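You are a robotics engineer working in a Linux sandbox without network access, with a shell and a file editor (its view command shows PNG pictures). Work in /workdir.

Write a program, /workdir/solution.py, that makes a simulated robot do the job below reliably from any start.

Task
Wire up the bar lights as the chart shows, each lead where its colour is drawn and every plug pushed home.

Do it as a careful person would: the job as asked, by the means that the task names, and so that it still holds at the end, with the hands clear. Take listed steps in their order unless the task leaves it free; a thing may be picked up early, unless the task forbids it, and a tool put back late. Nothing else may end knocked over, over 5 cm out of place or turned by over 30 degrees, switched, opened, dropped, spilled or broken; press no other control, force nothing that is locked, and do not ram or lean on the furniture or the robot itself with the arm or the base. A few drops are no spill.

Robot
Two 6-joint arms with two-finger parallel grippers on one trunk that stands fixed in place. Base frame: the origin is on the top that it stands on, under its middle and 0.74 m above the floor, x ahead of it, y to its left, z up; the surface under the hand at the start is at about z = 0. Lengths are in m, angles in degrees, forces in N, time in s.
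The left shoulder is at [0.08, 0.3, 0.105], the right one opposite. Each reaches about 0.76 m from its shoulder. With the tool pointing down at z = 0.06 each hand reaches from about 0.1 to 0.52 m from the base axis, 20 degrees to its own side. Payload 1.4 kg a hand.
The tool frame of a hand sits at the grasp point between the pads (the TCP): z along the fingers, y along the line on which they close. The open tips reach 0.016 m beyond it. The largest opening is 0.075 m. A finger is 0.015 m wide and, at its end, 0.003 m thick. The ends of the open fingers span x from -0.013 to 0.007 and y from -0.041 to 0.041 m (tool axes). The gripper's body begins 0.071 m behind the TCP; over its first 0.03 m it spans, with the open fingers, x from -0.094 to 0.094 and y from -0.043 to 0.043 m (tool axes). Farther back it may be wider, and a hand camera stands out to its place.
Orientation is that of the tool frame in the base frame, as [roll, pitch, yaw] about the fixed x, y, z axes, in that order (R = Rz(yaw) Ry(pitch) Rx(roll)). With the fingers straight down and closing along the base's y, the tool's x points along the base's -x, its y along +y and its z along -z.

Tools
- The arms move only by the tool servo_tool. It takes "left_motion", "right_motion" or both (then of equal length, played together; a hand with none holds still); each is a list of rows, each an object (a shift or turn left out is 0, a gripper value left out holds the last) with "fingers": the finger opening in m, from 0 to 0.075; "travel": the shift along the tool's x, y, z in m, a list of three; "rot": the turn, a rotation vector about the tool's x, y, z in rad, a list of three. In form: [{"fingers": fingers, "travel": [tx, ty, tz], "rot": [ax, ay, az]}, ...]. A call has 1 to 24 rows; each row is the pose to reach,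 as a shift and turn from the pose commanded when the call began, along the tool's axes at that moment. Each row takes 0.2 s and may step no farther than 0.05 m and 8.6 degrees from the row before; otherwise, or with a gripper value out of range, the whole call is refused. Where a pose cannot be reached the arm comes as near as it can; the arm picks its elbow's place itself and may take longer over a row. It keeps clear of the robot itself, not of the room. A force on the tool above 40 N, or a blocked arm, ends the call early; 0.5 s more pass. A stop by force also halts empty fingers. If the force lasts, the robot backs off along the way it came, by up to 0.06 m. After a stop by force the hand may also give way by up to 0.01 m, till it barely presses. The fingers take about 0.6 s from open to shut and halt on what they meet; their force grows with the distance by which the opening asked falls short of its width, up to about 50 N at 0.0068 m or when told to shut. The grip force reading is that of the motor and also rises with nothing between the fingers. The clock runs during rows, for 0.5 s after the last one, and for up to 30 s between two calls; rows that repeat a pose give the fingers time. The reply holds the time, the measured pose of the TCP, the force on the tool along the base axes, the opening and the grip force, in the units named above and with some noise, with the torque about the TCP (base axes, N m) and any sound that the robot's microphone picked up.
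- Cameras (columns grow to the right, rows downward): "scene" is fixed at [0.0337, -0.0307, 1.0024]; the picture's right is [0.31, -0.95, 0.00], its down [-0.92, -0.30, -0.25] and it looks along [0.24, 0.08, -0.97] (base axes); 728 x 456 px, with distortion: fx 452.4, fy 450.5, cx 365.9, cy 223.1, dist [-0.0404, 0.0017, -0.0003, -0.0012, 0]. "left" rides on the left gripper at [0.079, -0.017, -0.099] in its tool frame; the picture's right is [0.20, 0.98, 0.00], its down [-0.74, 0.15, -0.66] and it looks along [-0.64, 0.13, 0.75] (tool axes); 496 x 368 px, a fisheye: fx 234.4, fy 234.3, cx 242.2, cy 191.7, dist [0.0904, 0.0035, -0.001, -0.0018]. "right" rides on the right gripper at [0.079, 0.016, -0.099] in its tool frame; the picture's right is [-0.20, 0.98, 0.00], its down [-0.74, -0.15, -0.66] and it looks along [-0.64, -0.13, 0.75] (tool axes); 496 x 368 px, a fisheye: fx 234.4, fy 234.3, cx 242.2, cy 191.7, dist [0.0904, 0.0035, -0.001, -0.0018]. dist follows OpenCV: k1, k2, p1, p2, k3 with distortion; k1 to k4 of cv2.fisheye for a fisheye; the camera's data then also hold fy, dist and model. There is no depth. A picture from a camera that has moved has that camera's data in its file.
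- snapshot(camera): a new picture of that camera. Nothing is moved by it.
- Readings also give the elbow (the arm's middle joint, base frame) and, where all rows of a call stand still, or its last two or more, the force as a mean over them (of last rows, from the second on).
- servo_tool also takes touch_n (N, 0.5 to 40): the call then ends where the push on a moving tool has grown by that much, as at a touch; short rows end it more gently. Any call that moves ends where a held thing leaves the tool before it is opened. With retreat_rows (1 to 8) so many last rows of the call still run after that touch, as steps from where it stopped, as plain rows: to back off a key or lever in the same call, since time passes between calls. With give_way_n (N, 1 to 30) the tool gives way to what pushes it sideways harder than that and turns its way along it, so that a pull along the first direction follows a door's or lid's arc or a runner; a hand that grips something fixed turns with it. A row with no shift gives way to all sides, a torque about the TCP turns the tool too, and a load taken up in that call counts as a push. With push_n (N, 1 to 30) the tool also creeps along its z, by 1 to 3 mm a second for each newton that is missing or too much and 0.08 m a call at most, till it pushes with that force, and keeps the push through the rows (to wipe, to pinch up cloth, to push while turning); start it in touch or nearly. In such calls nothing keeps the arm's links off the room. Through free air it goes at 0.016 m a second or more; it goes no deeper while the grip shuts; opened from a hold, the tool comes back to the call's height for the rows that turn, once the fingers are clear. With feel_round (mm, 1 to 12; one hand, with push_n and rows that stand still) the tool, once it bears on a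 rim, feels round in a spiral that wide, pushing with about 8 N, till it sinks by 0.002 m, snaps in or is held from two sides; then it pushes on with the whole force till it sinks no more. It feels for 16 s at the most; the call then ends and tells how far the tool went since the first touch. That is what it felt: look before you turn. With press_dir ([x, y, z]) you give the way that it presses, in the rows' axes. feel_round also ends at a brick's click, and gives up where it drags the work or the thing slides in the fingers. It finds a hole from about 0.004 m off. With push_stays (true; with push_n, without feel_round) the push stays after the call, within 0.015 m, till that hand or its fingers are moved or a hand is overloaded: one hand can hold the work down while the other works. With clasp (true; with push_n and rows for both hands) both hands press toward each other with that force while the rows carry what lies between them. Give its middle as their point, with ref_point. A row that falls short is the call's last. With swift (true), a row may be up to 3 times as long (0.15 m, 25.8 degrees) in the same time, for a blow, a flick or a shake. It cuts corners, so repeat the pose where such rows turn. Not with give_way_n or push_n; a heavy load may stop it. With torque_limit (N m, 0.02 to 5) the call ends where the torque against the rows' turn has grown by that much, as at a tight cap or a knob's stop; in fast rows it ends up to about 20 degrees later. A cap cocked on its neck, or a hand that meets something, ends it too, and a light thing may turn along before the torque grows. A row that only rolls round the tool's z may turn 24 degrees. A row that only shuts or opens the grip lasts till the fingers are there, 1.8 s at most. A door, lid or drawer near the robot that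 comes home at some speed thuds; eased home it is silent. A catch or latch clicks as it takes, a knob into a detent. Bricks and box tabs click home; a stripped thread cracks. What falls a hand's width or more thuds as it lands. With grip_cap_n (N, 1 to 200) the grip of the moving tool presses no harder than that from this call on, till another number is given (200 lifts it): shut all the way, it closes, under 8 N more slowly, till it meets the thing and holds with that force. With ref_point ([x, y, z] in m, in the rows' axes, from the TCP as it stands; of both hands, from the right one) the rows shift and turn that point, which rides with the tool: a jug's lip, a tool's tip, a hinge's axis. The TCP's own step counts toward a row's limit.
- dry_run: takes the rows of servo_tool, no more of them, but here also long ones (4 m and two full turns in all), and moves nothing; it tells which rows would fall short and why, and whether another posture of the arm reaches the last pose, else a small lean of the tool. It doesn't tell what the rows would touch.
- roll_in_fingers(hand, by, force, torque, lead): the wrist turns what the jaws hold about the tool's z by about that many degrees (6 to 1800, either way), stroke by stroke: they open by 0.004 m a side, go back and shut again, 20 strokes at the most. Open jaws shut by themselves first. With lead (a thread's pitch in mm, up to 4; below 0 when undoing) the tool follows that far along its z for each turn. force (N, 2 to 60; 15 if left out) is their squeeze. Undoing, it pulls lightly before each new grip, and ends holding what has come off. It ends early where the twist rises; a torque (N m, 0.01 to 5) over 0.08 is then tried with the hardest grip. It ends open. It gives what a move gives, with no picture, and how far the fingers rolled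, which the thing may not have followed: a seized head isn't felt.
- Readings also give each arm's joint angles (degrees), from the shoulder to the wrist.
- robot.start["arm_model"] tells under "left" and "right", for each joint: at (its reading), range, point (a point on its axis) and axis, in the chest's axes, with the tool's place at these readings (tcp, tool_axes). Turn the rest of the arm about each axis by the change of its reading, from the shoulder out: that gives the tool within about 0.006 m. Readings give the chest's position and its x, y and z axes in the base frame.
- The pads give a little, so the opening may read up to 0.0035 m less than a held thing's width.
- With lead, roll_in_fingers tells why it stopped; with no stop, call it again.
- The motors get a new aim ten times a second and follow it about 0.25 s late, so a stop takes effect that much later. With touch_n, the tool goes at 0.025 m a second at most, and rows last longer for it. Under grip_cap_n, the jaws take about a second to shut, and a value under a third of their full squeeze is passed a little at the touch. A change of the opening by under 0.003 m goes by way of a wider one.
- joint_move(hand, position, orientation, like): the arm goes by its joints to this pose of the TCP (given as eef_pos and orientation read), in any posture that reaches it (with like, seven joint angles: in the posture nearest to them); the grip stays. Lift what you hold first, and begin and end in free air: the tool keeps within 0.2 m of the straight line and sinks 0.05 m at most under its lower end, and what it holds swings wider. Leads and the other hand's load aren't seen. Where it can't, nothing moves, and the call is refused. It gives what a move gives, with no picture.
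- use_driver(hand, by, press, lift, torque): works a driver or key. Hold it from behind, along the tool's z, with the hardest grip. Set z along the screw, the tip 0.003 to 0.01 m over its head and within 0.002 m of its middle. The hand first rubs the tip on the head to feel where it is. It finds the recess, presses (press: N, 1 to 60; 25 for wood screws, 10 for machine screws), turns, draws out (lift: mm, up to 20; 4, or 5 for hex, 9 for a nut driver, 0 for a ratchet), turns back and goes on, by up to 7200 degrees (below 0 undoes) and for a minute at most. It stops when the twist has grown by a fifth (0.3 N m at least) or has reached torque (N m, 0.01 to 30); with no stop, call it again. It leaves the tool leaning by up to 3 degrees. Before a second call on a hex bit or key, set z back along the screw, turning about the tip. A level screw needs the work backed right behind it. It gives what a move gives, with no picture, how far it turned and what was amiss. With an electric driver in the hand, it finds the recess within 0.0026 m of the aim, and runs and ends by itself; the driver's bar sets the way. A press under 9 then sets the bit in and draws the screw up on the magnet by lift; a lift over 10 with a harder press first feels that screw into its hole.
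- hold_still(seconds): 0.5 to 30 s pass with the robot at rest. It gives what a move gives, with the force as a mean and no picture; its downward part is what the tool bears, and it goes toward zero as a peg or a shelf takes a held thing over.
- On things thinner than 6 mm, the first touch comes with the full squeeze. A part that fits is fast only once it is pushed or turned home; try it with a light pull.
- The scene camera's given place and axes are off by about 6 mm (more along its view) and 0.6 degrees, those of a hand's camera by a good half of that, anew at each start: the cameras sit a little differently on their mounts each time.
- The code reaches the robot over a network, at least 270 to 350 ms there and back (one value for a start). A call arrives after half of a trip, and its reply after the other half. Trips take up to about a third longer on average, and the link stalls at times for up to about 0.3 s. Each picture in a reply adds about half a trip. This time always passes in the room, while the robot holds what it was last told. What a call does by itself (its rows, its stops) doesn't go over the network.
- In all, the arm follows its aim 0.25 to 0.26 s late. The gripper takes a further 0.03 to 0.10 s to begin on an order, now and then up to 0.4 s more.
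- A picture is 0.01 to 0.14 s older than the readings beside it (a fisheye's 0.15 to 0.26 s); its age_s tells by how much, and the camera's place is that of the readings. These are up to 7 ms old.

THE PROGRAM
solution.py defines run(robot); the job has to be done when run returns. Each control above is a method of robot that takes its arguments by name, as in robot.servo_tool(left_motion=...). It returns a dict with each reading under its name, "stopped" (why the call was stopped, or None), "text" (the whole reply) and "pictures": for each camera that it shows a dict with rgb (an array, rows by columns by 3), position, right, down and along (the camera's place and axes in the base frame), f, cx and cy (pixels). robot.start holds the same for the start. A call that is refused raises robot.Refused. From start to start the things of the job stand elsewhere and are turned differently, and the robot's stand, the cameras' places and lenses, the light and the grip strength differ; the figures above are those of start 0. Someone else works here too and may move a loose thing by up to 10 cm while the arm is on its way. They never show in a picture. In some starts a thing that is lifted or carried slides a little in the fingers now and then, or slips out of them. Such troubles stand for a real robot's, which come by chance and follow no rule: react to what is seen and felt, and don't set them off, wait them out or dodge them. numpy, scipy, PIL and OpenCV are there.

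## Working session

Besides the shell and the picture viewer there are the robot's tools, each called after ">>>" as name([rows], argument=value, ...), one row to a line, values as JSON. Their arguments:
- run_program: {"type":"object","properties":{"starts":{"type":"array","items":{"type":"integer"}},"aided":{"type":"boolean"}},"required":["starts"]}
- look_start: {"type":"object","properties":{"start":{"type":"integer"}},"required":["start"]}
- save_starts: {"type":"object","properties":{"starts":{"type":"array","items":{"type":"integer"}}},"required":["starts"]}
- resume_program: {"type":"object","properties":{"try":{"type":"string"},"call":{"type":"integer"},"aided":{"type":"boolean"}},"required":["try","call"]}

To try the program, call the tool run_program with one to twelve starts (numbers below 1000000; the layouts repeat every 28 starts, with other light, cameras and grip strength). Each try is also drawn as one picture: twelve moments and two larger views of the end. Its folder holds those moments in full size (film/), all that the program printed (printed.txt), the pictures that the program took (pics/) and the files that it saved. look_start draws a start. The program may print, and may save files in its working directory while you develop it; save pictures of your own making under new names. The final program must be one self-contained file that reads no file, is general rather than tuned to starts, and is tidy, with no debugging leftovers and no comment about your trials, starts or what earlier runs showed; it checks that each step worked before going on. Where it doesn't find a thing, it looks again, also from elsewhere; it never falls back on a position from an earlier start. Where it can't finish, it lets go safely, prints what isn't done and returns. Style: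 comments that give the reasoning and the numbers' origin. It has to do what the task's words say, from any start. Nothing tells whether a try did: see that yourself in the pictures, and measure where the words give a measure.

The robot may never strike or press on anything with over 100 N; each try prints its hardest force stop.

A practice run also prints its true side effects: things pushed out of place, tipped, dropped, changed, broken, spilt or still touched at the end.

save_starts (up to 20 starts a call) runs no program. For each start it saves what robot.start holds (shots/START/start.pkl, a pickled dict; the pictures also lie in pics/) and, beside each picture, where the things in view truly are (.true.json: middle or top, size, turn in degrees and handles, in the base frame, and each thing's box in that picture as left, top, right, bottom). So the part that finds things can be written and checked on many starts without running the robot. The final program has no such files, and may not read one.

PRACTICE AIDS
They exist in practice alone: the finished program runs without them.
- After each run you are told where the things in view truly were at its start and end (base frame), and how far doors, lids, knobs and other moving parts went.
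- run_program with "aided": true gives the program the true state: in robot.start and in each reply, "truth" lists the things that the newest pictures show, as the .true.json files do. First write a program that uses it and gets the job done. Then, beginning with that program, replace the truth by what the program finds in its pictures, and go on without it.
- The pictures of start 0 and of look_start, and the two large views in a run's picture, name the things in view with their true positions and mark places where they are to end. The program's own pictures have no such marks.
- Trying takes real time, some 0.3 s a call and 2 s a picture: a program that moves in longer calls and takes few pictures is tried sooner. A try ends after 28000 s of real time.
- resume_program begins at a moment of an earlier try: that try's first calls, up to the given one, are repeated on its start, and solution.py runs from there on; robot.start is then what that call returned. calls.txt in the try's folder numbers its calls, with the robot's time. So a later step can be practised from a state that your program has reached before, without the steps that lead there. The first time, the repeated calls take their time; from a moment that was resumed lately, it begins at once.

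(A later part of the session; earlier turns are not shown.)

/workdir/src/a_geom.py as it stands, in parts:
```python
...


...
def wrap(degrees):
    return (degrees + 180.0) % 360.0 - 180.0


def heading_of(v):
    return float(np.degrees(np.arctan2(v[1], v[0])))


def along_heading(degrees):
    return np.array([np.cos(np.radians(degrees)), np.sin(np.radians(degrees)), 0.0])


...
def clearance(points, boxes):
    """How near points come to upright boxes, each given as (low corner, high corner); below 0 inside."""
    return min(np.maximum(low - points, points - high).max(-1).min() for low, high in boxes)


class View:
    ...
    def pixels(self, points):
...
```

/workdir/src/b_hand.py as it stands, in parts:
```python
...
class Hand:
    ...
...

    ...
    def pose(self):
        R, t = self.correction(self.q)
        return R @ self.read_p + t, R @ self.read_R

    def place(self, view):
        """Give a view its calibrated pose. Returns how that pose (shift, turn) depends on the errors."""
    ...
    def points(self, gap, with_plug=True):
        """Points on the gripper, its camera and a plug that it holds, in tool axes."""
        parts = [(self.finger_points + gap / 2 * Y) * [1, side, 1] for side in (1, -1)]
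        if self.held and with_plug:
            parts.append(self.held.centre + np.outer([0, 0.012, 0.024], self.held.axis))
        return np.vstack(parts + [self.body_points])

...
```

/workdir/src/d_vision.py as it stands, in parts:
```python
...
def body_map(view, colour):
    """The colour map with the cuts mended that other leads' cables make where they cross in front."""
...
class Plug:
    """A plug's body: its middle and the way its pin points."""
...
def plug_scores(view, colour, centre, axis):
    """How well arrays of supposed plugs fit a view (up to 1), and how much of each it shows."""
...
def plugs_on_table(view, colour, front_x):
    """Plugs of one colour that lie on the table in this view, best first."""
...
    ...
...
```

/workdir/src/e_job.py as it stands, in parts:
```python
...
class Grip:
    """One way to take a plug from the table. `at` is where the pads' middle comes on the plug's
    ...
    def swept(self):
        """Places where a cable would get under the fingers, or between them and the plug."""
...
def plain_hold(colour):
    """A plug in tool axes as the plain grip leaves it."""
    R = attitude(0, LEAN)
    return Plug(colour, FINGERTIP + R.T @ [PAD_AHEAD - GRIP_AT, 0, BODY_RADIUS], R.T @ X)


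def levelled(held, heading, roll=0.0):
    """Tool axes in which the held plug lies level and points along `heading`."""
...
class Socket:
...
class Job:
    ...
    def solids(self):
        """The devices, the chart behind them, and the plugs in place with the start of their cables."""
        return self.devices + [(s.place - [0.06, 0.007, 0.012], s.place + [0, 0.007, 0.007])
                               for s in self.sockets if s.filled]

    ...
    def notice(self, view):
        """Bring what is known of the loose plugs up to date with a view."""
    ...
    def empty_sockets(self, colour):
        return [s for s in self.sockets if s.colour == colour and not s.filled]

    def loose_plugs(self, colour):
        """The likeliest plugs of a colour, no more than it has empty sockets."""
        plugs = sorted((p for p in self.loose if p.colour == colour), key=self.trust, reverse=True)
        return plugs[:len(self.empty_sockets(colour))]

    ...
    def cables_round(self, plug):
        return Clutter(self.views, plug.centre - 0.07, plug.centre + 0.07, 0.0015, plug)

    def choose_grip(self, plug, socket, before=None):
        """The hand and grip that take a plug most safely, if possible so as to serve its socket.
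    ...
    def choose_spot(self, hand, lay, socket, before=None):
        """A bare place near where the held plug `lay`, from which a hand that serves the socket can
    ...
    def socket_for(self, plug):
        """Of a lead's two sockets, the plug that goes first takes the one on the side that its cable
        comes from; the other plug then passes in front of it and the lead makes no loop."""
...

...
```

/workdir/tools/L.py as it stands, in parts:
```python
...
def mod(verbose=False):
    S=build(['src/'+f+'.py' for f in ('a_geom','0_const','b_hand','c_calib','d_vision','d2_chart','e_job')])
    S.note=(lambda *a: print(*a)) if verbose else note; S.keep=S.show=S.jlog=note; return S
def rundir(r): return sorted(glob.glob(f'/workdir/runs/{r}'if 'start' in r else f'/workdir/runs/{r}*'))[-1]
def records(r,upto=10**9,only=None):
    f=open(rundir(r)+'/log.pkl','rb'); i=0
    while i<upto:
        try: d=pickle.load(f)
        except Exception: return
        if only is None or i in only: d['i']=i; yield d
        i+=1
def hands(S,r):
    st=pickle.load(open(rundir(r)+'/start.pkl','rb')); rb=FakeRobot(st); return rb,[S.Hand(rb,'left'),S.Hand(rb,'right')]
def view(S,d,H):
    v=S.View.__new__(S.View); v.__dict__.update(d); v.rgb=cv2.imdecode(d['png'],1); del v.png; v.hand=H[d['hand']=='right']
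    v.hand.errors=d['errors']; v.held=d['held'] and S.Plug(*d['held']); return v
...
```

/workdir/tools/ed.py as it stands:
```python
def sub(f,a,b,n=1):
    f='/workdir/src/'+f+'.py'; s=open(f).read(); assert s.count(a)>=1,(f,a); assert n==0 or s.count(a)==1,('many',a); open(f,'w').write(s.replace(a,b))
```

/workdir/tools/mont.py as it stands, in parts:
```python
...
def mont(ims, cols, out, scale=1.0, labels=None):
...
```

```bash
                 + 0.0007 * np.abs(wrap(lay.heading - heading)) + 0.0005 * np.abs(rest)
                 + 5 * cables.at(area, held.colour).mean(1))
        if before:
            costs += 0.08 * ((distance(centres, before.centre) > 0.025) | (np.abs(wrap(rest - before.heading)) > 5))
        for other in self.loose:
            costs += distance(centres, other.centre) < 0.055
        for other in self.sockets:                               # the lead is 0.55 m long
            if other.filled and other.colour == held.colour:
                costs += 2 * (distance(centres, other.place) > 0.4)
        feasible = np.abs(hand.swing(centres, heading + 180 * (held.axis[0] > 0))) < 115
        for k in np.flatnonzero(feasible)[np.argsort(costs[feasible])]:
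            R = levelled(held, heading[k])
            p = centres[k] - R @ held.centre
            p[2] = max(p[2], -(R @ FINGERTIP)[2])
            if (all(hand.reach(p + height * Z, R) is not None for height in (0, HOVER))
                    and clearance(p + hand.points(0.03) @ R.T, solids) > 0.008):
                note('  spot', centres[k], heading[k], rest[k], round(costs[k], 2)) #DEV
                return Plug(held.colour, centres[k], along_heading(rest[k]), 0.7, self.views[0]), p, R
        raise Setback('no place to lay the plug down')

    def lay_down(self, hand, lay, socket):
        """Put the held plug on a bare spot. Returns it as it then lies."""
        spot, p, R = self.choose_spot(hand, lay, socket)
        self.travel(hand, p + HOVER * Z, R)
        self.look(hand)
        spot, p, R = self.choose_spot(hand, lay, socket, spot)
        self.travel(hand, p + HOVER * Z, R)
        hand.move((p + 0.015 * Z, R), (p - 0.001 * Z, R), step=0.012)
        show(hand, 'laid') #DEV
        hand.held = None
        self.moves += 1
        hand.fingers(0.03)
        hand.move((p + HOVER * Z, R), gap=0.045)
        plug = self.look_again(hand, spot, 0.05)
        if plug is None:
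            self.loose.append(spot)
        return plug or spot

    # ---------------------------------------------------------- plugging in

    def line_up(self, hand, socket):
        """Hold the plug beside and above its socket, where the camera sees both past the fingers, and
        measure both there, so that what is left of the arm's errors cancels. Returns the socket's
        place as this arm has it, or None if the plug doesn't sit well in the fingers."""
        R, place, held = self.way_in(hand, socket, hand.held), None, None
        if R is None:
            return None
        for aside in (0.04, 0.075, -0.06):
            p = (socket.place - (PIN_LENGTH[socket.colour] + 0.022) * X + 0.032 * Z
                 + aside * hand.side * Y - R @ hand.held.front)
            if hand.reach(p, R) is None:
                continue
            self.travel(hand, p, R)
            view = self.look(hand)
            held = held or measure_held(view, hand.held)
            ray = ring_ray(view, socket.place)
            if place is None and ray is not None:
                # One sighting is good to about 1 mm, and the survey is hardly worse.
                seen = view.p + ray * (socket.place[0] - view.p[0]) / ray[0]
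                place = 0.4 * socket.place + 0.6 * seen
                note('   ring', (seen - socket.place) * 1000) #DEV
            if held and place is not None:
                break
        hand.held = held or hand.held
        note('   held', bool(held), (hand.held.centre - plain_hold('red').centre) @ attitude(0, LEAN).T * 1000, np.degrees(np.arctan2(hand.held.axis[2], -hand.held.axis[0]))) #DEV
        if self.way_in(hand, socket, hand.held) is None:
            return None
        return socket.place if place is None else place

    def shortfall(self, hand, place):
        """From the held plug's shoulder to where it is when home."""
        p, R = hand.pose
        return place - p - R @ hand.held.front

    def find_hole(self, hand, socket, place, R):
        """Lead the pin into the socket. Returns whether it seems to be in."""
        pin, home = PIN_LENGTH[socket.colour], place - R @ hand.held.front
        # Friction makes the hand trail its aim by a steady 1 to 3 mm as long as it keeps going the
        # same way. So it comes in short steps, and that lag is measured and added to the aim.
        lag = np.zeros(3)
        for away, gain in ((0.016, 0.0), (0.0105, 0.9), (0.006, 0.5), (0.0035, 0.4), (0.002, 0.4), (0.001, 0.4)):
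            hand.move((home + lag - (pin + away) * X, R), step=0.012)
            miss = self.shortfall(hand, place) - (pin + away) * X
            lag += gain * miss
            note('    near', away, (self.shortfall(hand, place) - pin * X) * 1000) #DEV
            self.check_hold(hand)
            if away < 0.004 and np.hypot(*miss[1:]) < 0.0008:
                break
        touch = home + lag - (pin - 0.004) * X
        # The hole's chamfer takes a pin from 2 mm off. If that fails, the tip circles on the face.
        circling = [(touch + 0.00028 * (k + 8) * np.array([0, np.cos(0.8 * k), np.sin(0.8 * k)]), R, X)
                    for k in range(16)]
        # With 6 N on it the arm flexes, and a pin on the face reads as 2 to 5 mm deep.
        for search, deep in (([], 0.006), (circling, 0.0045)):
            if search:
                hand.press([(touch, R, 0 * X)] + search, place)
            hand.press([(touch, R, 0 * X), (touch + 0.002 * X, R, X)], place, 0.004)
            note('    touch', (self.shortfall(hand, place) - pin * X) * 1000, hand.force) #DEV
            hand.press([(home + lag, R, 3 * X), (home + lag, R, 6 * X)], place, 0.012)
            note('    6N', (self.shortfall(hand, place) - pin * X) * 1000, hand.force, hand.snapped) #DEV
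            if hand.snapped or self.shortfall(hand, place)[0] < pin - deep:
                return True
        return False

    def push_home(self, hand, place, R):
        """Push harder and harder until the socket snaps, which takes about 15 N."""
        home = place - R @ hand.held.front - self.shortfall(hand, place) * [0, 1, 1]
        for force in (17, 22, 27, 31):
            # Each push eases off within its call, as an arm that ends a call straining counts as blocked.
            hand.press([(home, R, force * X)] * 3 + [(home, R, 0 * X)], place, 0.025)
            note('    push', force, self.shortfall(hand, place) * 1000, hand.force, hand.snapped, np.degrees(turn_of(hand.pose[1] @ R.T))) #DEV
            self.check_hold(hand)
            if hand.snapped:
                return

    def withdraw(self, hand, socket, place, R):
        """Pull lightly, and draw the pin out if it comes. Returns whether it did."""
        here = place - R @ hand.held.front - self.shortfall(hand, place) * [0, 1, 1]
        hand.press([(here, R, 0 * X), (here, R, -5 * X)], place, 0.012)
        note('    pulled', self.shortfall(hand, place) * 1000, hand.force) #DEV
        if self.shortfall(hand, place)[0] < 0.006:
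            hand.press([(here, R, 0 * X)], place)
            return False
        hand.move((here - (PIN_LENGTH[socket.colour] + 0.02) * X, R))
        return True

    def release(self, hand, socket):
        """Let go of a plug in its socket. Returns how far it is then seen to stand out, or None."""
        hand.held, socket.filled = None, True
        self.moves += 1
        hand.fingers(0.026)
        p, R = hand.pose
        up = np.cross(X, R[:, 1])
        hand.move((p + 0.02 * up - 0.003 * X, R), (p + 0.045 * up + 0.015 * Z - 0.003 * X, R))
        hand.fingers(0.05)
        return standing_out(self.look(hand), socket.colour, socket.place)

    def push_again(self, socket, short):
        """Take hold of a plug that stands out of its socket and push it home."""
        held = plain_hold(socket.colour)
        hand = max(self.serving(socket), key=lambda hand: hand.side * socket.place[1])
        R = self.way_in(hand, socket, held)
        p, up = socket.place - short * X - R @ held.front, np.cross(X, R[:, 1])
        note('== push again', socket, short) #DEV
        self.travel(hand, p + 0.05 * up, R, 0.028)
        hand.move((p + 0.012 * up, R))
        hand.move((2 * p + 0.012 * up - hand.pose[0], R), step=0.007)
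        hand.fingers(0.0)
        if hand.gap < 0.009:
            socket.filled = False
            raise Setback("the fingers didn't close on the plug in its socket")
        hand.held, hand.held_gap, hand.snapped = held, hand.gap, False
        self.push_home(hand, socket.place, R)
        return self.release(hand, socket)

    def plug_in(self, hand, socket):
        """Put the held plug into a socket and let go of it. Returns False if it is still in the hand."""
        for _ in range(2):
            place = self.line_up(hand, socket)
            if place is None:
                return False
            R, hand.snapped = self.way_in(hand, socket, hand.held), False
            if self.find_hole(hand, socket, place, R):
                self.push_home(hand, place, R)
            if hand.snapped or not self.withdraw(hand, socket, place, R):
                short = self.release(hand, socket)
                if short is not None and short > (0.004 if hand.snapped else 0.002):
                    short = self.push_again(socket, short)
                if short is None and not hand.snapped:
                    socket.filled = False
                    raise Setback("the plug didn't stay in the socket")
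                self.missed.clear()
                note('** IN', socket) #DEV
                return True
        return False

    # ---------------------------------------------------------- the order of the work

    def socket_for(self, plug):
        """Of a lead's two sockets, the plug that goes first takes the one on the side that its cable
        comes from; the other plug then passes in front of it and the lead makes no loop."""
        return min(self.empty_sockets(plug.colour), key=lambda s: (s.tries >= TRIES, s.place[1] * plug.axis[1]))

    def beneath(self, socket, plug):
        """Another loose plug that would be hard to get at once this socket is filled, if any."""
        for colour in COLOURS:
            for other in self.loose_plugs(colour):
                if (other is not plug and other.centre[0] > self.front_x - 0.085
                        and abs(other.centre[1] - socket.place[1]) < 0.04):
                    return other
        return None

    def next_plug(self, colours):
        """Deal with one plug. A lead that is begun is finished first; then come the plugs nearest to
        the devices, before cables hang over them."""
        def urgency(plug):
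            begun = len(self.empty_sockets(plug.colour)) == 1
            return plug.centre[0] + 0.15 * begun - 0.04 * max(self.socket_for(plug).tries - 2, 0)

        plug = max((plug for colour in colours for plug in self.loose_plugs(colour)), key=urgency)
        other = self.beneath(self.socket_for(plug), plug)
        if other and self.socket_for(other).tries < 4:
            plug = other
        socket = self.socket_for(plug)
        aside = self.beneath(socket, plug) is not None and socket.tries < 2
        note(f'== {socket} try {socket.tries} plug', plug.centre, plug.heading, 'aside' * aside) #DEV
        for _ in range(3):
            socket.tries += 1
            hand, lay = self.pick_up(plug, None if aside else socket)
            if not aside and self.plug_in(hand, socket):
                return
            plug = self.lay_down(hand, lay, socket)
            if aside:
                return

    def inspect(self):
        """Look at every plug from above, and push again any that stands out."""
        view = None
        for socket in [s for s in self.sockets if s.filled]:
            for aside in (-0.025, 0.03, -0.05):
                y = socket.place[1] + aside
                if view is None or abs(view.p[1] - socket.place[1]) > 0.05 or aside != -0.025:
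                    hand = self.hands[int(y < 0)]
                    self.travel(hand, np.array([self.front_x - 0.02, y, OVERHEAD]),
                                attitude(0, 20, -10 * hand.side * (abs(y) < 0.1)), WIDE)
                    view = self.look(hand)
                short = standing_out(view, socket.colour, socket.place)
                if short is not None and short < 0.004:
                    break
            if short is not None and short >= 0.004:
                short, view = self.push_again(socket, short), None
            socket.filled = short is not None

    def step(self):
        """Do the next thing that is due. Returns False when nothing more can be done."""
        wanted = [s for s in self.sockets if not s.filled and s.tries < TRIES]
        colours = {s.colour for s in wanted if self.loose_plugs(s.colour)}
        unseen = [s for s in wanted if s.colour not in colours and not (colours and s.colour in self.missed)]
        if unseen:
            self.search(min(unseen, key=lambda s: s.tries))
        elif colours:
            self.next_plug(colours)
        else:
            note('== inspect') #DEV
            self.inspect()
            return any(not s.filled and s.tries < TRIES for s in self.sockets)
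        return True

    def wire_up(self):
        self.survey()
        for _ in range(len(self.sockets) * TRIES):
            try:
                if not self.step():
                    return
            except Setback as setback:
                print(f'Trying again: {setback}.')
                note('!! SETBACK', setback) #DEV
                if self.working:
                    self.let_go(self.working)
                    self.look(self.working)


def run(robot):
    job = Job(robot)
    try:
        job.wire_up()
    except (Setback, robot.Refused) as trouble:
        print(f'Gave up: {trouble}.')
    if job.working:
        with contextlib.suppress(Setback, robot.Refused):
            job.let_go(job.working)
            job.park(job.working)
    if not job.sockets:
        print('Not done: no lead is plugged in.')
    for socket in job.sockets:
        if not socket.filled:
            print(f'Not done: {socket} has no plug pushed home.')
E
PYTHONPATH=tools python3 - <<'E'
from ed import sub
sub('0_const','''# A finger's far edge slants by 43 degrees. It stays about 7 mm off the device when the hand leans
# by LEAN and the fingertips' corner is at GRIP_AT from the middle of the plug's body.
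LEAN, GRIP_AT = 35.0, -0.010''','''# A finger's far edge slants by 43 degrees. It stays about 7 mm off the device when the hand leans
# by LEAN and the pads' middle is at GRIP_AT from the middle of the plug's body.
LEAN, GRIP_AT = 35.0, -0.005
CABLE_AT = -0.036                        # on the cable, behind the plug's boot
PAD_AHEAD = 0.005                        # from the fingertips' corner to the pads' middle''')
sub('a_geom','''def turn(vector):''','''def distance(a, b):
    return np.linalg.norm(a - b, axis=-1)


def turn(vector):''')
sub('a_geom','''def nearest_rotation(''','''def angle_between(first, second):
    """Degrees between two rotation matrices."""
    return np.degrees(np.linalg.norm(turn_of(first.T @ second)))


def nearest_rotation(''')
sub('b_hand','''    def levers(self, q):''','''    @property
    def holding(self):
        return self.held is not None and self.gap > 0.6 * self.held_gap

    def swing(self, places, heading):
        """How far a heading is turned from the arm's bearing to these places."""
        way = places - self.chain.points[0]
        return wrap(heading - np.degrees(np.arctan2(way[..., 1], way[..., 0])))

    def levers(self, q):''')
sub('b_hand','def press(self, stages, point, step=0.02):','def press(self, stages, point, step=0.02, gap=None):')
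sub('b_hand','return self.glide(aims, step)\n','return self.glide(aims, step, gap)\n')
sub('b_hand','''            if (np.linalg.norm(ahead[0] - aims[-1][0]) > step
                    or np.degrees(np.linalg.norm(turn_of(aims[-1][1].T @ ahead[1]))) > 8):''','''            if distance(ahead[0], aims[-1][0]) > step or angle_between(aims[-1][1], ahead[1]) > 8:''')
sub('d_vision','''def outline(eye, centre, axis):''','''def nearest(plugs, place, reach):
    """The plug nearest to a place, or None if there is none within `reach` of it."""
    return min((plug for plug in plugs if distance(plug.centre, place) < reach),
               key=lambda plug: distance(plug.centre, place), default=None)


def outline(eye, centre, axis):''')
sub('d_vision','''        if strength.max() < 0.5:
            return None''','''        if strength.max() < 0.5 or not 3 < strength.argmax() < len(rises) - 4:
            return None''')
s=open('/workdir/src/d_vision.py').read()
s+='''

class Clutter:
    """Where leads lie on a patch of the table or hang over it, by the newest views that show each
    place. A cable in the air is where two views agree on it; by one view alone it is taken to lie on
    the table. With a `plug` given, its own body is left out, and the air is searched too."""

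    def __init__(self, views, low, high, step, plug=None):
        self.low, self.step = low[:2], step
        heights = np.arange(0.002, 0.04 if plug else 0.003, 0.004)
        grid = np.stack(np.meshgrid(np.arange(low[0], high[0], step), np.arange(low[1], high[1], step),
                                    heights, indexing='ij'), -1)
        points = grid.reshape(len(grid), -1, 3)
        filled = np.ones((len(COLOURS),) + points.shape[:2], bool)
        count, moves = np.zeros(points.shape[:2], int), np.zeros(points.shape[:2], int)
        for view in views:
            if view.moves < views[0].moves and count.all():
                break
            way = points - view.p
            reach = np.linalg.norm(way, axis=-1)
            shown = (reach < 0.33) & (way[..., 2] < -0.4 * reach) & ((count == 0) | (moves == view.moves))
            if not shown.any():
                continue
            at = view.pixels(points).astype(np.float32)
            shown &= cv2.remap(free_part(view), at, None, cv2.INTER_LINEAR) > 0.9
            for layer, colour in zip(filled, COLOURS):
                mask = cv2.dilate(colour_map(view, colour), np.ones((3, 3), np.uint8))
                if plug and plug.colour == colour:
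                    ends = view.pixels(plug.centre + np.outer([-0.016, 0.009], plug.axis)).round().astype(int)
                    width = (2 * BODY_RADIUS + 0.007) * view.focal[0] / distance(plug.centre, view.p)
                    cv2.line(mask, *ends.tolist(), 0, int(width))
                layer &= ~shown | (cv2.remap(mask, at, None, cv2.INTER_LINEAR) > 0.5)
            count += shown
            moves[shown] = view.moves
        count, filled = count.reshape(grid.shape[:3]), filled.reshape((-1,) + grid.shape[:3])
        self.maps = (filled & (count >= np.where(heights < 0.003, 1, 2))).any(-1)
        self.unseen = count[..., 0] == 0

    def at(self, points, except_colour=None):
        """1 for points with a lead over or under them, 0 for bare ones, and a little for unseen ones."""
        cells = np.clip(np.round((points[..., :2] - self.low) / self.step), 0, np.subtract(self.unseen.shape, 1))
        cells = tuple(np.moveaxis(cells.astype(int), -1, 0))
        leads = self.maps[[colour != except_colour for colour in COLOURS]].any(0)
        return np.maximum(leads[cells], 0.03 * self.unseen[cells])
'''
open('/workdir/src/d_vision.py','w').write(s)
sub('z_dev','LIMIT=[900,320]','LIMIT=[2000,600]')
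sub('z_dev',"'lead_maps','held','rgb')","'plugs','held','rgb')")
E
tools/mk.sh; cat tools/load.py
```

```text
import sys; sys.path.insert(0,'/workdir/tools')
import glob, pickle, json, types, os
import numpy as np, cv2
from mont import mont
def build(files):
    m=types.ModuleType('S'); exec(compile(''.join(open(f).read() for f in files),'S','exec'),m.__dict__); return m
class FakeRobot:
    def __init__(s,start): s.start=start
np.set_printoptions(precision=4,suppress=True,linewidth=200)
def views005(S,run):
    D=pickle.load(open(f'runs/{run}/log.pkl','rb')); L=D['log'][:34]; E=pickle.load(open(f'/tmp/err_{run}.pkl','rb'))
    rb=FakeRobot(D['start']); H=[S.Hand(rb,'left'),S.Hand(rb,'right')]; V=[]
    for h,e in zip(H,E): h.errors=e
    for l in L:
        h=H[l['cam']=='right']; h.take(l['read']); V.append(h.adopt(S.View(l['pic'])))
    return H,V
def grid(im,res,step,o=(0,0),col=(0,255,255)):
    im=im.copy()
    for k in range(-60,60):
        u=int(round((o[0]+k*step)/res)); v=int(round((o[1]+k*step)/res))
        if 0<=u<im.shape[1]: im[::4,u]=col if k else (0,0,255)
        if 0<=v<im.shape[0]: im[v,::4]=col if k else (0,0,255)
    return im
```

```bash
cd /workdir; cat > tools/J.py <<'E'
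import sys; sys.path.insert(0,'/workdir/tools')
from L import *
import re,ast,time
def job(S,run,places=None):
    rb,_=hands(S,run); J=S.Job(rb); X,Y,Z=np.eye(3)
    if places is None:
        m=re.findall(r'survey [\d.]+ (\[\[.*?\]\])',open(rundir(run)+'/log.txt').read())
        places=np.array(ast.literal_eval(m[-1]))/1000
    colours=('red','green','red','green','blue','yellow','yellow','blue')
    J.sockets=[S.Socket(*e) for e in zip(range(8),places,colours)]; J.front_x=np.median(places[:,0])
    for first,last,left,right,crown in S.DEVICES:
        x,_,z=places[first:last+1].mean(0); low=np.array([x,places[last,1]-right,-0.1]); high=np.array([x+0.12,places[first,1]+left,z+S.ABOVE_SOCKET])
        J.devices+=[(low,high)]+[(low+0.012*X,high+crown*Z)]*(crown>0)
    J.devices.append((np.array([J.front_x+0.11,-1,-0.1]),np.array([2,1,0.3])))
    return J
E
cat > /tmp/t2.py <<'E'
import sys; sys.path.insert(0,'/workdir/tools')
from J import *
S=mod(True)
pl=np.array([[.45,y,.04] for y in (.34,.224,.107,.055,.003,-.049,-.175,-.3)])
J=job(S,'013_start0',pl); H=J.hands
D=list(records('013_start0',66))
for d in D[17:19]+D[8:9]: H[d['hand']=='right'].errors=d['errors']
for d in D[:18]:
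    v=view(S,d,H)
    if v.tool_R[2,2]<-0.8: J.notice(v)
ims=[]
def draw(c,plug):
    im=np.full(c.unseen.shape+(3,),255,np.uint8); im[c.unseen]=200
    for m,col in zip(c.maps,((0,0,230),(0,170,0),(230,80,0),(0,190,230))): im[m]=col
    im=cv2.resize(im,None,fx=4,fy=4,interpolation=0); f=lambda p:(int((p[1]-c.low[1])/c.step*4),int((p[0]-c.low[0])/c.step*4))
    cv2.line(im,f(plug.centre-.014*plug.axis),f(plug.centre+.014*plug.axis),(0,0,0),2); return im[::-1,::-1].copy()
for col in S.COLOURS:
    for p in J.loose_plugs(col):
        t=time.time(); ims.append(draw(J.cables_round(p),p)); t1=time.time(); s=J.socket_for(p); h,g=J.choose_grip(p,s); print(col,p.centre,s,t1-t,time.time()-t1)
        R=g.R; pp=g.pose(0)[0]; h.held=S.Plug(col,R.T@(p.centre-pp),R.T@p.axis); t=time.time(); J.choose_spot(h,p,J.empty_sockets(col)[0]); print(time.time()-t); h.held=None
mont(ims,4,'/workdir/v/a.png',1,[str(i) for i in range(len(ims))])
E
python3 /tmp/t2.py | grep -v loose
```

```text
  grip right [-0.005, 20.0, 0.0, 180.0, 0.03] 1.5
red [ 0.3014 -0.0588  0.0065] socket 3 from the left (red) 0.17938828468322754 1.0736045837402344
  spot [0.25   0.08   0.0065] -60.0 -131.5218145244368 0.5
0.7609775066375732
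  grip right [-0.005, 35.0, -12.0, -18.0, 0.03] 0.59
red [ 0.3397 -0.036   0.0065] socket 3 from the left (red) 0.21623897552490234 0.3851172924041748
  spot [0.33   0.02   0.0065] -15.0 39.24115165723615 0.35
0.14400291442871094
  grip left [-0.005, 35.0, 0.0, 0.0, 0.03] 0.1
green [ 0.2265 -0.0037  0.0065] socket 2 from the left (green) 0.16038012504577637 0.19345402717590332
  spot [0.27   0.08   0.0065] -75.0 -75.10444200414463 0.25
0.1427459716796875
  grip left [-0.005, 35.0, 0.0, 0.0, 0.03] 0.1
green [0.2659 0.0198 0.0065] socket 2 from the left (green) 0.17519831657409668 0.19732284545898438
  spot [0.31   0.06   0.0065] -75.0 -75.08969472507115 0.21
0.1453554630279541
  grip right [-0.005, 35.0, 0.0, 0.0, 0.03] 1.1
blue [ 0.1756 -0.0764  0.0065] socket 8 from the left (blue) 0.18838763236999512 0.20997357368469238
  spot [ 0.25   -0.12    0.0065] 75.0 83.80188095099291 0.26
0.1537933349609375
  grip right [-0.005, 35.0, 0.0, 0.0, 0.03] 1.1
blue [ 0.2212 -0.0715  0.0065] socket 8 from the left (blue) 0.16571044921875 0.221435546875
  spot [ 0.25   -0.12    0.0065] 75.0 83.55741579155278 0.23
0.15429210662841797
  grip left [-0.005, 35.0, 12.0, 0.0, 0.03] 0.19
yellow [0.3955 0.1018 0.0065] socket 6 from the left (yellow) 0.1788172721862793 0.18371295928955078
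  spot [0.33   0.04   0.0065] -105.0 -103.90110987639301 0.22
0.12396860122680664
  grip left [-0.005, 35.0, 12.0, 0.0, 0.03] 0.19
yellow [0.3921 0.1417 0.0065] socket 6 from the left (yellow) 0.16328811645507812 0.16896271705627441
  spot [0.33   0.04   0.0065] -105.0 -106.23294172395731 0.25
0.12072205543518066
```

View /workdir/v/a.png

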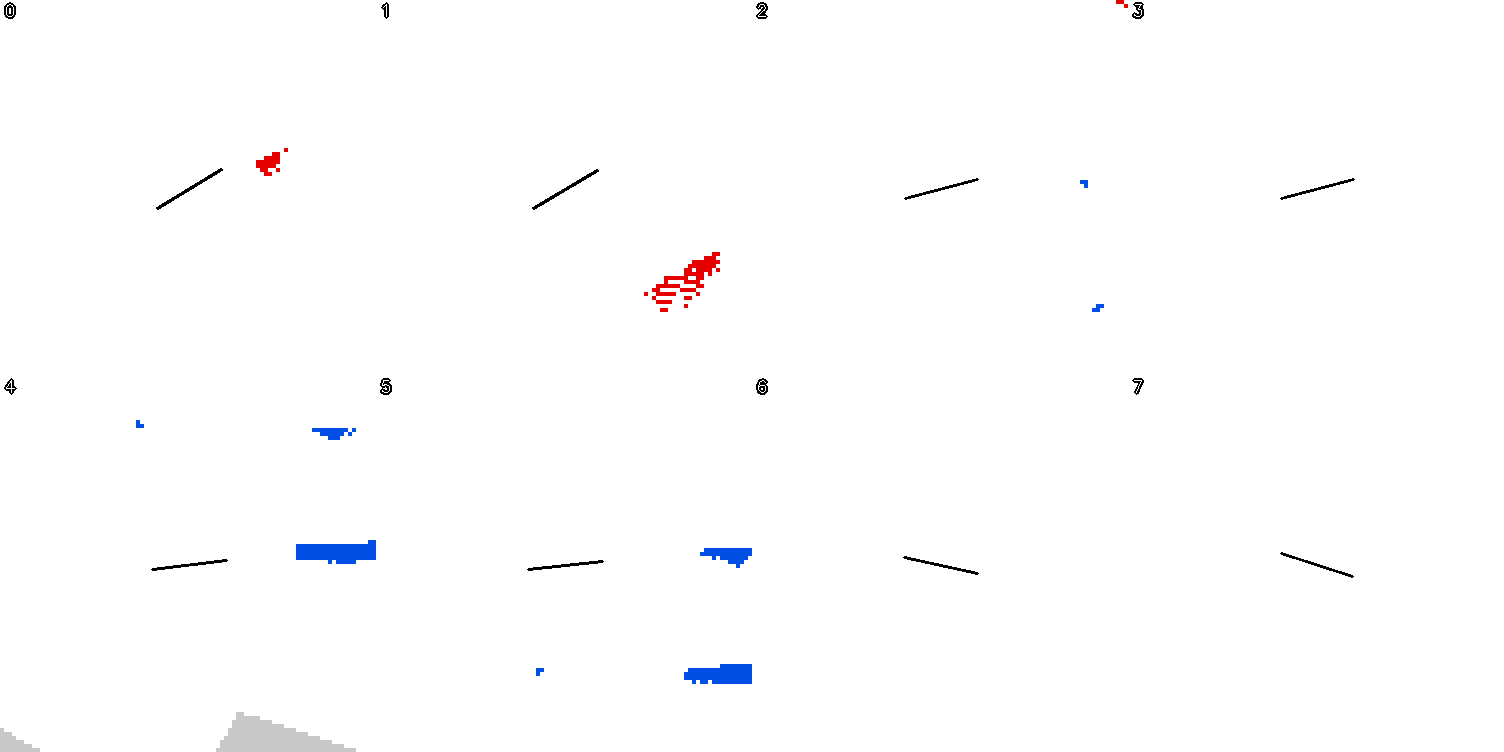

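```bash
cd /workdir; PYTHONPATH=tools python3 - <<'E'
from ed import sub
sub('d_vision','''        for view in views:
            if view.moves < views[0].moves and count.all():
                break
            way = points - view.p
            reach = np.linalg.norm(way, axis=-1)
            shown = (reach < 0.33) & (way[..., 2] < -0.4 * reach) & ((count == 0) | (moves == view.moves))
            if not shown.any():
                continue
''','''        for k, view in enumerate(views):
            way = points - view.p
            reach = np.linalg.norm(way, axis=-1)
            shown = (reach < 0.33) & (way[..., 2] < -0.4 * reach)
            shown &= (count == 0) | (count == 1) & (moves == view.moves)
            if not shown.any() or any(distance(view.p, newer.p) < 0.03 for newer in views[:k]):
                continue
''')
E
sed -i 's/    v=view(S,d,H)$/    e=H[d["hand"]=="right"].errors; v=view(S,d,H); v.hand.errors=e; v.hand.place(v)/; s/^for d in D\[17:19\].*/for d in (D[18],D[38]): H[d["hand"]=="right"].errors=d["errors"]/' /tmp/t2.py
cat >> /tmp/t2.py <<'E'
for s in J.sockets:
    for h in H:
        held=S.plain_hold(s.colour); o=[]
        for roll in (0,10,20,30):
            R=S.levelled(held,0,-roll*h.side); p=s.place-R@held.front; q=h.reach(p,R,0,0)
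            o.append(None if q is None else (np.degrees(np.minimum(q-h.chain.low,h.chain.high-q)).round().astype(int).tolist(), round(S.clearance(p+h.points(0.014,False)@R.T,J.devices)*1000,1)))
        print(s,h.name,o[0],o[2],o[3])
E
python3 /tmp/t2.py | grep -v loose
```

```text
  grip right [0.002, 20.0, 0.0, 180.0, 0.021] 1.8
red [ 0.3168 -0.0512  0.0065] socket 3 from the left (red) 0.133925199508667 1.639618158340454
  spot [ 0.29   -0.1     0.0065] -90.0 -149.7807414673086 0.54
0.9637641906738281
  grip right [-0.005, 20.0, 0.0, 180.0, 0.03] 1.5
red [ 0.3565 -0.0276  0.0065] socket 3 from the left (red) 0.11775827407836914 1.0069239139556885
  spot [0.33   0.06   0.0065] -75.0 -140.7962227215144 0.57
1.2157127857208252
  grip left [-0.005, 35.0, 0.0, 0.0, 0.03] 0.1
green [0.2824 0.022  0.0065] socket 2 from the left (green) 0.15442562103271484 0.2126450538635254
  spot [0.33   0.06   0.0065] -75.0 -75.83915462172362 0.2
0.19947528839111328
  grip left [-0.005, 35.0, 0.0, 0.0, 0.03] 0.85
green [0.2371 0.0109 0.0065] socket 2 from the left (green) 0.14279389381408691 0.19287657737731934
  spot [0.27   0.08   0.0065] -75.0 -75.71929668019982 0.23
0.18587279319763184
  grip right [-0.005, 35.0, 0.0, 0.0, 0.03] 0.1
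blue [ 0.1833 -0.0587  0.0065] socket 8 from the left (blue) 0.18686556816101074 0.23273062705993652
  spot [ 0.27   -0.1     0.0065] 75.0 83.25340178468187 0.26
0.20573663711547852
  grip right [-0.005, 35.0, 0.0, 0.0, 0.03] 0.1
blue [ 0.2296 -0.0546  0.0065] socket 8 from the left (blue) 0.14526796340942383 0.20587897300720215
  spot [ 0.27   -0.1     0.0065] 75.0 82.8636479631587 0.22
0.1921525001525879
socket 1 from the left (red) left ([141, 92, 52, 68, 84, 110], np.float64(7.2)) ([131, 96, 55, 66, 62, 112], np.float64(6.5)) ([126, 100, 56, 65, 52, 113], np.float64(5.7))
socket 1 from the left (red) right None None None
socket 2 from the left (green) left ([159, 94, 54, 67, 80, 109], np.float64(7.2)) ([151, 92, 49, 74, 74, 105], np.float64(6.5)) ([146, 93, 47, 78, 63, 103], np.float64(5.7))
socket 2 from the left (green) right None None ([120, 63, 50, 55, 76, 62], np.float64(5.7))
socket 3 from the left (red) left ([141, 102, 67, 61, 70, 93], np.float64(7.2)) ([149, 98, 55, 76, 87, 90], np.float64(6.5)) ([154, 97, 50, 84, 77, 87], np.float64(5.7))
socket 3 from the left (red) right ([122, 65, 45, 28, 62, 74], np.float64(7.2)) ([126, 81, 78, 59, 75, 71], np.float64(6.5)) ([128, 85, 84, 73, 82, 68], np.float64(5.7))
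socket 4 from the left (green) left ([135, 96, 76, 56, 67, 87], np.float64(7.2)) ([142, 102, 61, 74, 85, 84], np.float64(6.5)) ([146, 101, 54, 84, 82, 81], np.float64(5.7))
socket 4 from the left (green) right ([125, 77, 67, 40, 64, 78], np.float64(7.2)) ([131, 89, 82, 65, 78, 75], np.float64(6.5)) ([133, 92, 73, 78, 86, 72], np.float64(5.7))
socket 5 from the left (blue) left ([129, 88, 85, 50, 64, 82], np.float64(7.2)) ([135, 98, 69, 72, 80, 79], np.float64(6.5)) ([139, 100, 61, 83, 87, 76], np.float64(5.7))
socket 5 from the left (blue) right ([130, 86, 83, 48, 66, 82], np.float64(7.2)) ([136, 95, 72, 69, 82, 79], np.float64(6.5)) ([139, 98, 64, 80, 86, 76], np.float64(5.7))
socket 6 from the left (yellow) left ([125, 79, 70, 43, 62, 77], np.float64(7.2)) ([130, 91, 80, 68, 77, 74], np.float64(6.5)) ([133, 94, 70, 80, 84, 71], np.float64(5.7))
socket 6 from the left (yellow) right ([135, 94, 79, 54, 68, 87], np.float64(7.2)) ([142, 101, 64, 72, 86, 84], np.float64(6.5)) ([146, 103, 57, 82, 81, 81], np.float64(5.7))
socket 7 from the left (yellow) left None ([120, 68, 54, 50, 71, 66], np.float64(6.5)) ([122, 75, 71, 67, 77, 63], np.float64(5.7))
socket 7 from the left (yellow) right ([152, 99, 60, 63, 77, 102], np.float64(7.2)) ([159, 96, 52, 73, 78, 99], np.float64(6.5)) ([155, 96, 49, 79, 67, 96], np.float64(5.7))
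socket 8 from the left (blue) left None None None
socket 8 from the left (blue) right ([148, 94, 54, 66, 87, 116], np.float64(7.2)) ([137, 96, 54, 67, 64, 117], np.float64(6.5)) ([132, 99, 54, 68, 54, 115], np.float64(5.7))
```

View /workdir/v/a.png

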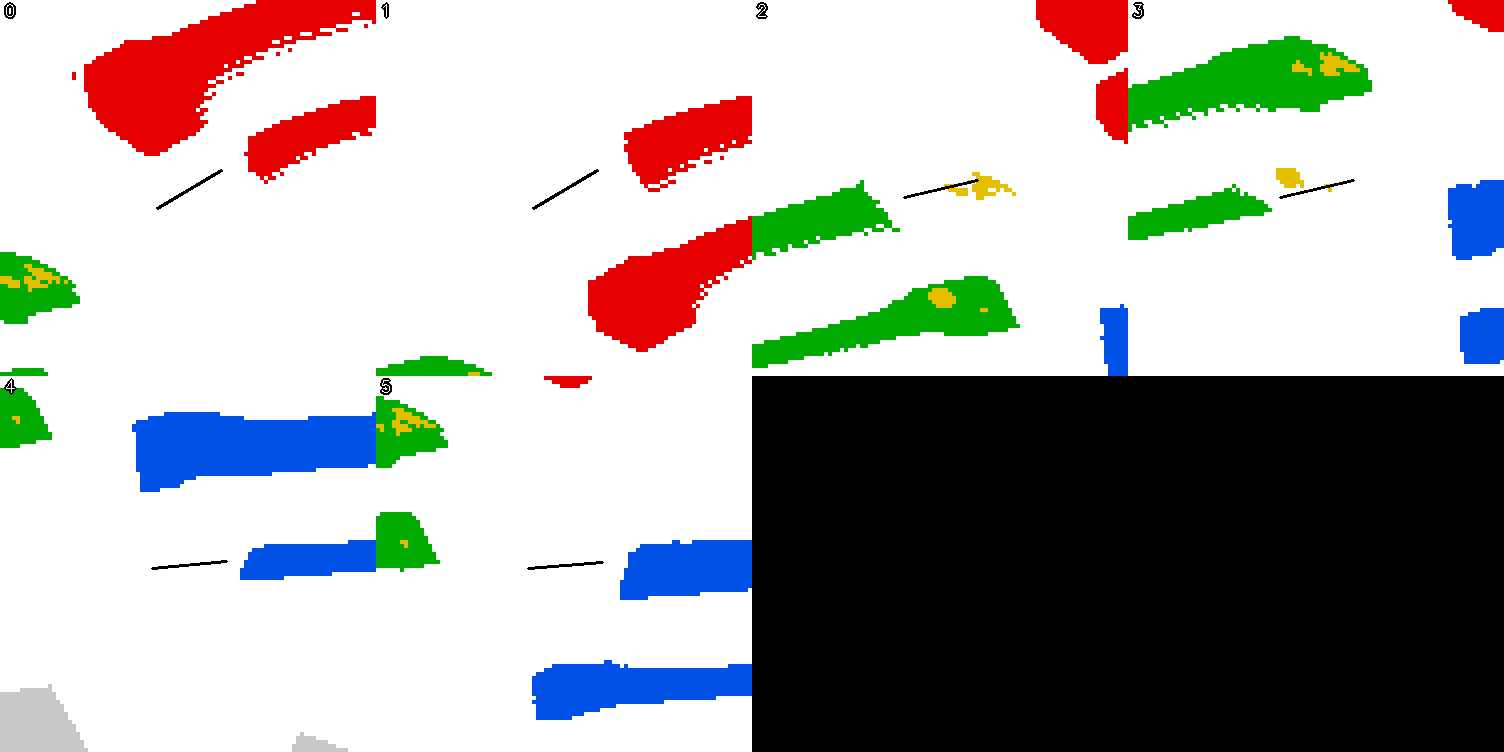

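```bash
cd /workdir; PYTHONPATH=tools python3 - <<'E'
from ed import sub
sub('b_hand','''        return q if miss < 0.001 and room.min() > spare and room[2] > bend else None''','''        return q if miss < 0.001 and room.min() > spare and np.degrees(self.chain.high - q)[2] > bend else None''')
sub('d_vision',"np.minimum(g - b - 0.5, 0.5 - (r - g))}","np.minimum(g - b - 0.5, 0.32 - np.abs(r - g - 0.18))}")
E
sed -i '/^for s in J.sockets/,$d' /tmp/t2.py; cat >> /tmp/t2.py <<'E'
p=J.loose_plugs('red')[1]; h=H[1]; c=J.cables_round(p)
for st in [(-.005,35,0,0,.03),(-.005,35,0,-18,.03),(-.005,20,0,0,.03),(-.005,6,0,0,.03),(-.005,20,0,180,.03)]:
    g=S.Grip(p,*st); print(st,c.at(g.swept()).mean(),[round(S.clearance(g.pose(z)[0]+h.points(.03)@g.R.T,J.solids()),3) for z in (0,.02,.06)],[None if h.reach(*g.pose(z),0,0) is None else np.degrees(h.reach(*g.pose(z),0,0)).round() for z in (0,.06)])
E
python3 /tmp/t2.py | cut -c1-250; cat tools/stats.py | head -30
```

```text
   loose
   loose r(356,-29,121|0.62)
   loose r(356,-29,121|0.62)
   loose r(317,-51,121|0.78) r(356,-28,121|0.75)
   loose r(317,-51,121|0.78) r(356,-28,121|0.75) g(282,22,-77|0.70) g(237,11,-77|0.70) b(229,-59,95|0.61) b(182,-64,95|0.59)
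   loose r(317,-51,121|0.78) r(356,-28,121|0.75) g(282,22,-77|0.70) g(237,11,-77|0.70) b(230,-57,95|0.63) b(183,-61,95|0.62)
   loose r(317,-51,121|0.78) r(356,-28,121|0.75) g(282,22,-77|0.70) g(237,11,-77|0.70) b(230,-57,95|0.63) b(183,-61,95|0.62)
   loose r(317,-51,121|0.78) r(356,-28,121|0.75) g(282,22,-77|0.70) g(237,11,-77|0.70) b(230,-57,95|0.63) b(183,-61,95|0.62)
   loose r(317,-51,121|0.78) r(356,-28,121|0.75) g(282,22,-77|0.70) g(237,11,-77|0.70) b(230,-57,95|0.63) b(183,-61,95|0.62)
   loose r(317,-51,121|0.78) r(356,-28,121|0.75) g(282,22,-77|0.70) g(237,11,-77|0.70) b(230,-57,95|0.63) b(183,-61,95|0.62)
   loose r(317,-51,121|0.78) r(356,-28,121|0.75) g(282,22,-77|0.70) g(237,11,-77|0.70) b(230,-57,95|0.63) b(183,-61,95|0.62)
   loose r(317,-51,121|0.78) r(356,-28,121|0.75) g(282,22,-77|0.70) g(237,11,-77|0.70) b(183,-59,96|0.71) b(230,-55,95|0.70)
   loose r(317,-51,121|0.78) r(356,-28,121|0.75) g(282,22,-77|0.70) g(237,11,-77|0.70) b(183,-59,96|0.71) b(230,-55,95|0.70)
   loose r(317,-51,121|0.78) r(356,-28,121|0.75) g(282,22,-77|0.70) g(237,11,-77|0.70) b(183,-59,96|0.71) b(230,-55,95|0.70)
  grip right [0.002, 20.0, 0.0, 180.0, 0.021] 1.8
red [ 0.3168 -0.0512  0.0065] socket 3 from the left (red) 0.12757158279418945 1.676952600479126
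  spot [ 0.29   -0.1     0.0065] -90.0 -149.7807414673086 0.54
0.9915459156036377
  grip right [-0.005, 20.0, 0.0, 180.0, 0.03] 1.5
red [ 0.3565 -0.0276  0.0065] socket 3 from the left (red) 0.12097978591918945 1.032731294631958
  spot [0.33   0.06   0.0065] -75.0 -140.7962227215144 0.57
1.1993052959442139
  grip left [-0.005, 35.0, 0.0, 0.0, 0.03] 0.1
green [0.2371 0.0109 0.0065] socket 2 from the left (green) 0.1448655128479004 0.18849825859069824
  spot [0.27   0.08   0.0065] -75.0 -75.71663802450568 0.23
0.1798841953277588
  grip left [-0.005, 35.0, 0.0, 0.0, 0.03] 0.1
green [0.2824 0.022  0.0065] socket 2 from the left (green) 0.14113092422485352 0.18847322463989258
  spot [0.33   0.06   0.0065] -75.0 -75.83699204579436 0.2
0.18497323989868164
  grip right [-0.005, 35.0, 0.0, 0.0, 0.03] 0.1
blue [ 0.1833 -0.0587  0.0065] socket 8 from the left (blue) 0.1734480857849121 0.22920656204223633
  spot [ 0.27   -0.1     0.0065] 75.0 83.25340178468187 0.26
0.20341110229492188
  grip right [-0.005, 35.0, 0.0, 0.0, 0.03] 0.1
blue [ 0.2296 -0.0546  0.0065] socket 8 from the left (blue) 0.14734435081481934 0.2043619155883789
  spot [ 0.27   -0.1     0.0065] 75.0 82.8636479631587 0.22
0.1701343059539795
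(-0.005, 35, 0, 0, 0.03) 0.0 [np.float64(0.007), np.float64(0.008), np.float64(0.019)] [None, None]
(-0.005, 35, 0, -18, 0.03) 0.0 [np.float64(0.029), np.float64(0.033), np.float64(0.044)] [None, None]
(-0.005, 20, 0, 0, 0.03) 0.0 [np.float64(0.023), np.float64(0.023), np.float64(0.037)] [None, None]
(-0.005, 6, 0, 0, 0.03) 0.0 [np.float64(0.033), np.float64(0.035), np.float64(0.053)] [None, None]
(-0.005, 20, 0, 180, 0.03) 0.0 [np.float64(0.034), np.float64(0.046), np.float64(0.06)] [array([ 43.,  37.,  81.,  71., 109., 102.]), array([ 43.,  34.,  70.,  83., 109., 102.])]
import re,sys,numpy as np,collections
np.set_printoptions(precision=1,suppress=True,linewidth=200)
def nums(s): return [float(x) for x in re.findall(r'-?\d+\.?\d*(?:e-?\d+)?',s)]
for f in sys.argv[1:]:
    L=open(f).read().split('\n'); hand=None; R=collections.defaultdict(list); spot=None
    for i,l in enumerate(L):
        if l.startswith('  grip'): hand=l.split()[1]; st=nums(l)
        if l.startswith('   stereo'): n=nums(l); R['stereo dxyz,dh,tilt,share '+hand].append(n[:4]+[n[4]*57,n[5]*100,n[8]])
        if l.startswith('   tip') and st[1]==35 and st[2]==0: n=nums(l); R['tipz, off, Fz '+hand].append([n[2]]+n[3:6]+[nums(L[i-1].split('F=')[1])[2]])
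        if l.startswith('   hold') and st[1]==35 and st[2]==0 and st[0]==-0.01 and st[3]<90: R['hold '+hand].append(nums(l))
        if l.startswith('  shut'): R['gap'].append([nums(l)[-1]*1000])
    print(f)
    for k,v in sorted(R.items()): v=np.array(v); print(' ',k,len(v),'med',np.median(v,0),'p10',np.percentile(v,10,0),'p90',np.percentile(v,90,0))
    print(' ',collections.Counter(l for l in L if l.startswith('!!')).most_common())
    print(' ',collections.Counter(re.sub(r'[\d.]+','',l)[:150] for l in L if '** call' in l).most_common(6))
```

```bash
cd /workdir; cat > /tmp/t3.py <<'E'
import sys; sys.path.insert(0,'/workdir/tools')
from J import *
S=mod(True); rb,H=hands(S,'013_start0')
for h in H: print(h.name,h.chain.axes.round(2).tolist())
D=list(records('013_start0',40))
for d in (D[18],D[38]): H[d["hand"]=="right"].errors=d["errors"]
for d in D[:19]:
    e=H[d["hand"]=="right"].errors; v=view(S,d,H); v.hand.errors=e; v.hand.place(v)
    px=v.pixels(np.array([[.368,.132,.0065]]))[0].round().astype(int)
    ok=0<=px[0]<496 and 0<=px[1]<368
    print(d['i'],v.tool_p,px,v.rgb[px[1],px[0]] if ok else None,[(p.centre,round(p.score,2)) for p in S.plugs_on_table(v,'yellow',.45)])
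E
python3 /tmp/t3.py; grep -m14 loose runs/013_start0/log.txt | cut -c1-200 | tail -3
```

```text
left [[0.0, 0.0, -1.0], [0.01, 1.0, 0.0], [0.01, 1.0, 0.0], [0.01, 1.0, 0.0], [1.0, -0.01, -0.04], [0.04, 0.0, 1.0]]
right [[0.0, 0.0, 1.0], [-0.01, 1.0, 0.0], [-0.01, 1.0, 0.0], [-0.01, 1.0, 0.0], [-1.0, -0.01, 0.02], [-0.02, 0.01, -1.0]]
0 [0.3605 0.2993 0.1651] [94 -3] None []
1 [0.4131 0.0768 0.2076] [ 468 -150] None []
2 [0.3273 0.0436 0.1646] [340  68] [212 175  53] []
3 [ 0.3941 -0.0036  0.134 ] [445 117] [212 177  48] []
4 [ 0.3746 -0.0752  0.1032] [480 209] [225 188  60] []
5 [0.2963 0.0426 0.1405] [373  64] [226 190  68] []
6 [0.2173 0.0728 0.132 ] [260 213] [224 184  58] []
7 [0.329  0.167  0.1305] [204 126] [210 183  80] []
8 [0.381  0.3007 0.1048] [51 15] [217 181  68] []
9 [ 0.3596 -0.2985  0.1704] [555  12] None [(array([ 0.4544, -0.2023,  0.0065]), 0.75)]
10 [ 0.4062 -0.0742  0.2191] [ 460 -154] None []
11 [ 0.3256 -0.0394  0.1688] [384   0] [223 181  53] []
12 [0.394  0.011  0.1412] [304 -42] None []
13 [0.3709 0.0827 0.1126] [227  31] [235 191  59] []
14 [ 0.2945 -0.037   0.1441] [279 166] [243 200  68] [(array([ 0.4545, -0.1478,  0.0065]), 0.73)]
15 [ 0.217  -0.0673  0.1318] [397 172] [234 191  56] []
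16 [ 0.3289 -0.1635  0.1322] [482  92] [255 219  71] []
17 [ 0.3785 -0.3     0.1107] [592  37] None []
18 [0.368  0.1469 0.0771] [258  94] [226 190  74] [(array([0.3652, 0.1275, 0.0065]), 0.94), (array([0.4104, 0.1162, 0.0065]), 0.94)]
   loose y(366,131,-107|0.94) r(317,-51,121|0.94) r(356,-28,121|0.94) g(282,22,-77|0.94) g(237,11,-77|0.94) b(230,-57,95|0.90) b(183,-61,95|0.89)
   loose y(366,131,-107|0.94) r(317,-51,121|0.94) r(356,-28,121|0.94) g(282,22,-77|0.94) g(237,11,-77|0.94) b(230,-57,95|0.90) b(183,-61,95|0.89)
   loose y(366,131,-107|0.94) r(317,-51,121|0.94) r(356,-28,121|0.94) g(282,22,-77|0.94) g(237,11,-77|0.94) b(183,-59,96|0.94) b(230,-55,95|0.94)
```

```bash
cd /workdir; PYTHONPATH=tools python3 - <<'E'
from ed import sub
sub('b_hand','''        guess, bearing = self.first_q.copy(), heading_of(p - self.chain.points[0])
        guess[0], guess[5] = np.radians([-bearing, wrap(heading_of(np.cross(R[:, 1], Z)) - bearing)])
''','''        guess, upright = self.first_q.copy(), [0, 5]
        turns = heading_of(p - self.chain.points[0]), self.swing(p, heading_of(np.cross(R[:, 1], Z)))
        guess[upright] = np.radians(turns) * self.chain.axes[upright, 2]
''')
E
cat >> /tmp/t3.py <<'E'
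ims=[]
for i in (6,7,14,15):
    d=D[i]; e=H[d["hand"]=="right"].errors; v=view(S,d,H); v.hand.errors=e; v.hand.place(v)
    ims+=[v.rgb[::-1,::-1,::-1].copy(),cv2.cvtColor((S.body_map(v,'yellow')*255).astype(np.uint8)[::-1,::-1],cv2.COLOR_GRAY2BGR)]
    px=v.pixels(np.array([[.368,.132,.0065],[.33,.132,0]])).round().astype(int); print(v.rgb[px[1,1],px[1,0]], S.plug_scores(v,'yellow',np.array([[.366,.131,.0065]]),S.along_heading(-107)[None]))
mont(ims,4,'/workdir/v/a.png',0.8,['']*8)
E
python3 /tmp/t3.py | tail -4
```

```text
[124  96  78] (array([0.8114], dtype=float32), array([1.], dtype=float32))
[119  96  79] (array([0.8437], dtype=float32), array([1.], dtype=float32))
[132 102  81] (array([0.6555], dtype=float32), array([1.], dtype=float32))
[127  98  79] (array([0.7494], dtype=float32), array([1.], dtype=float32))
```

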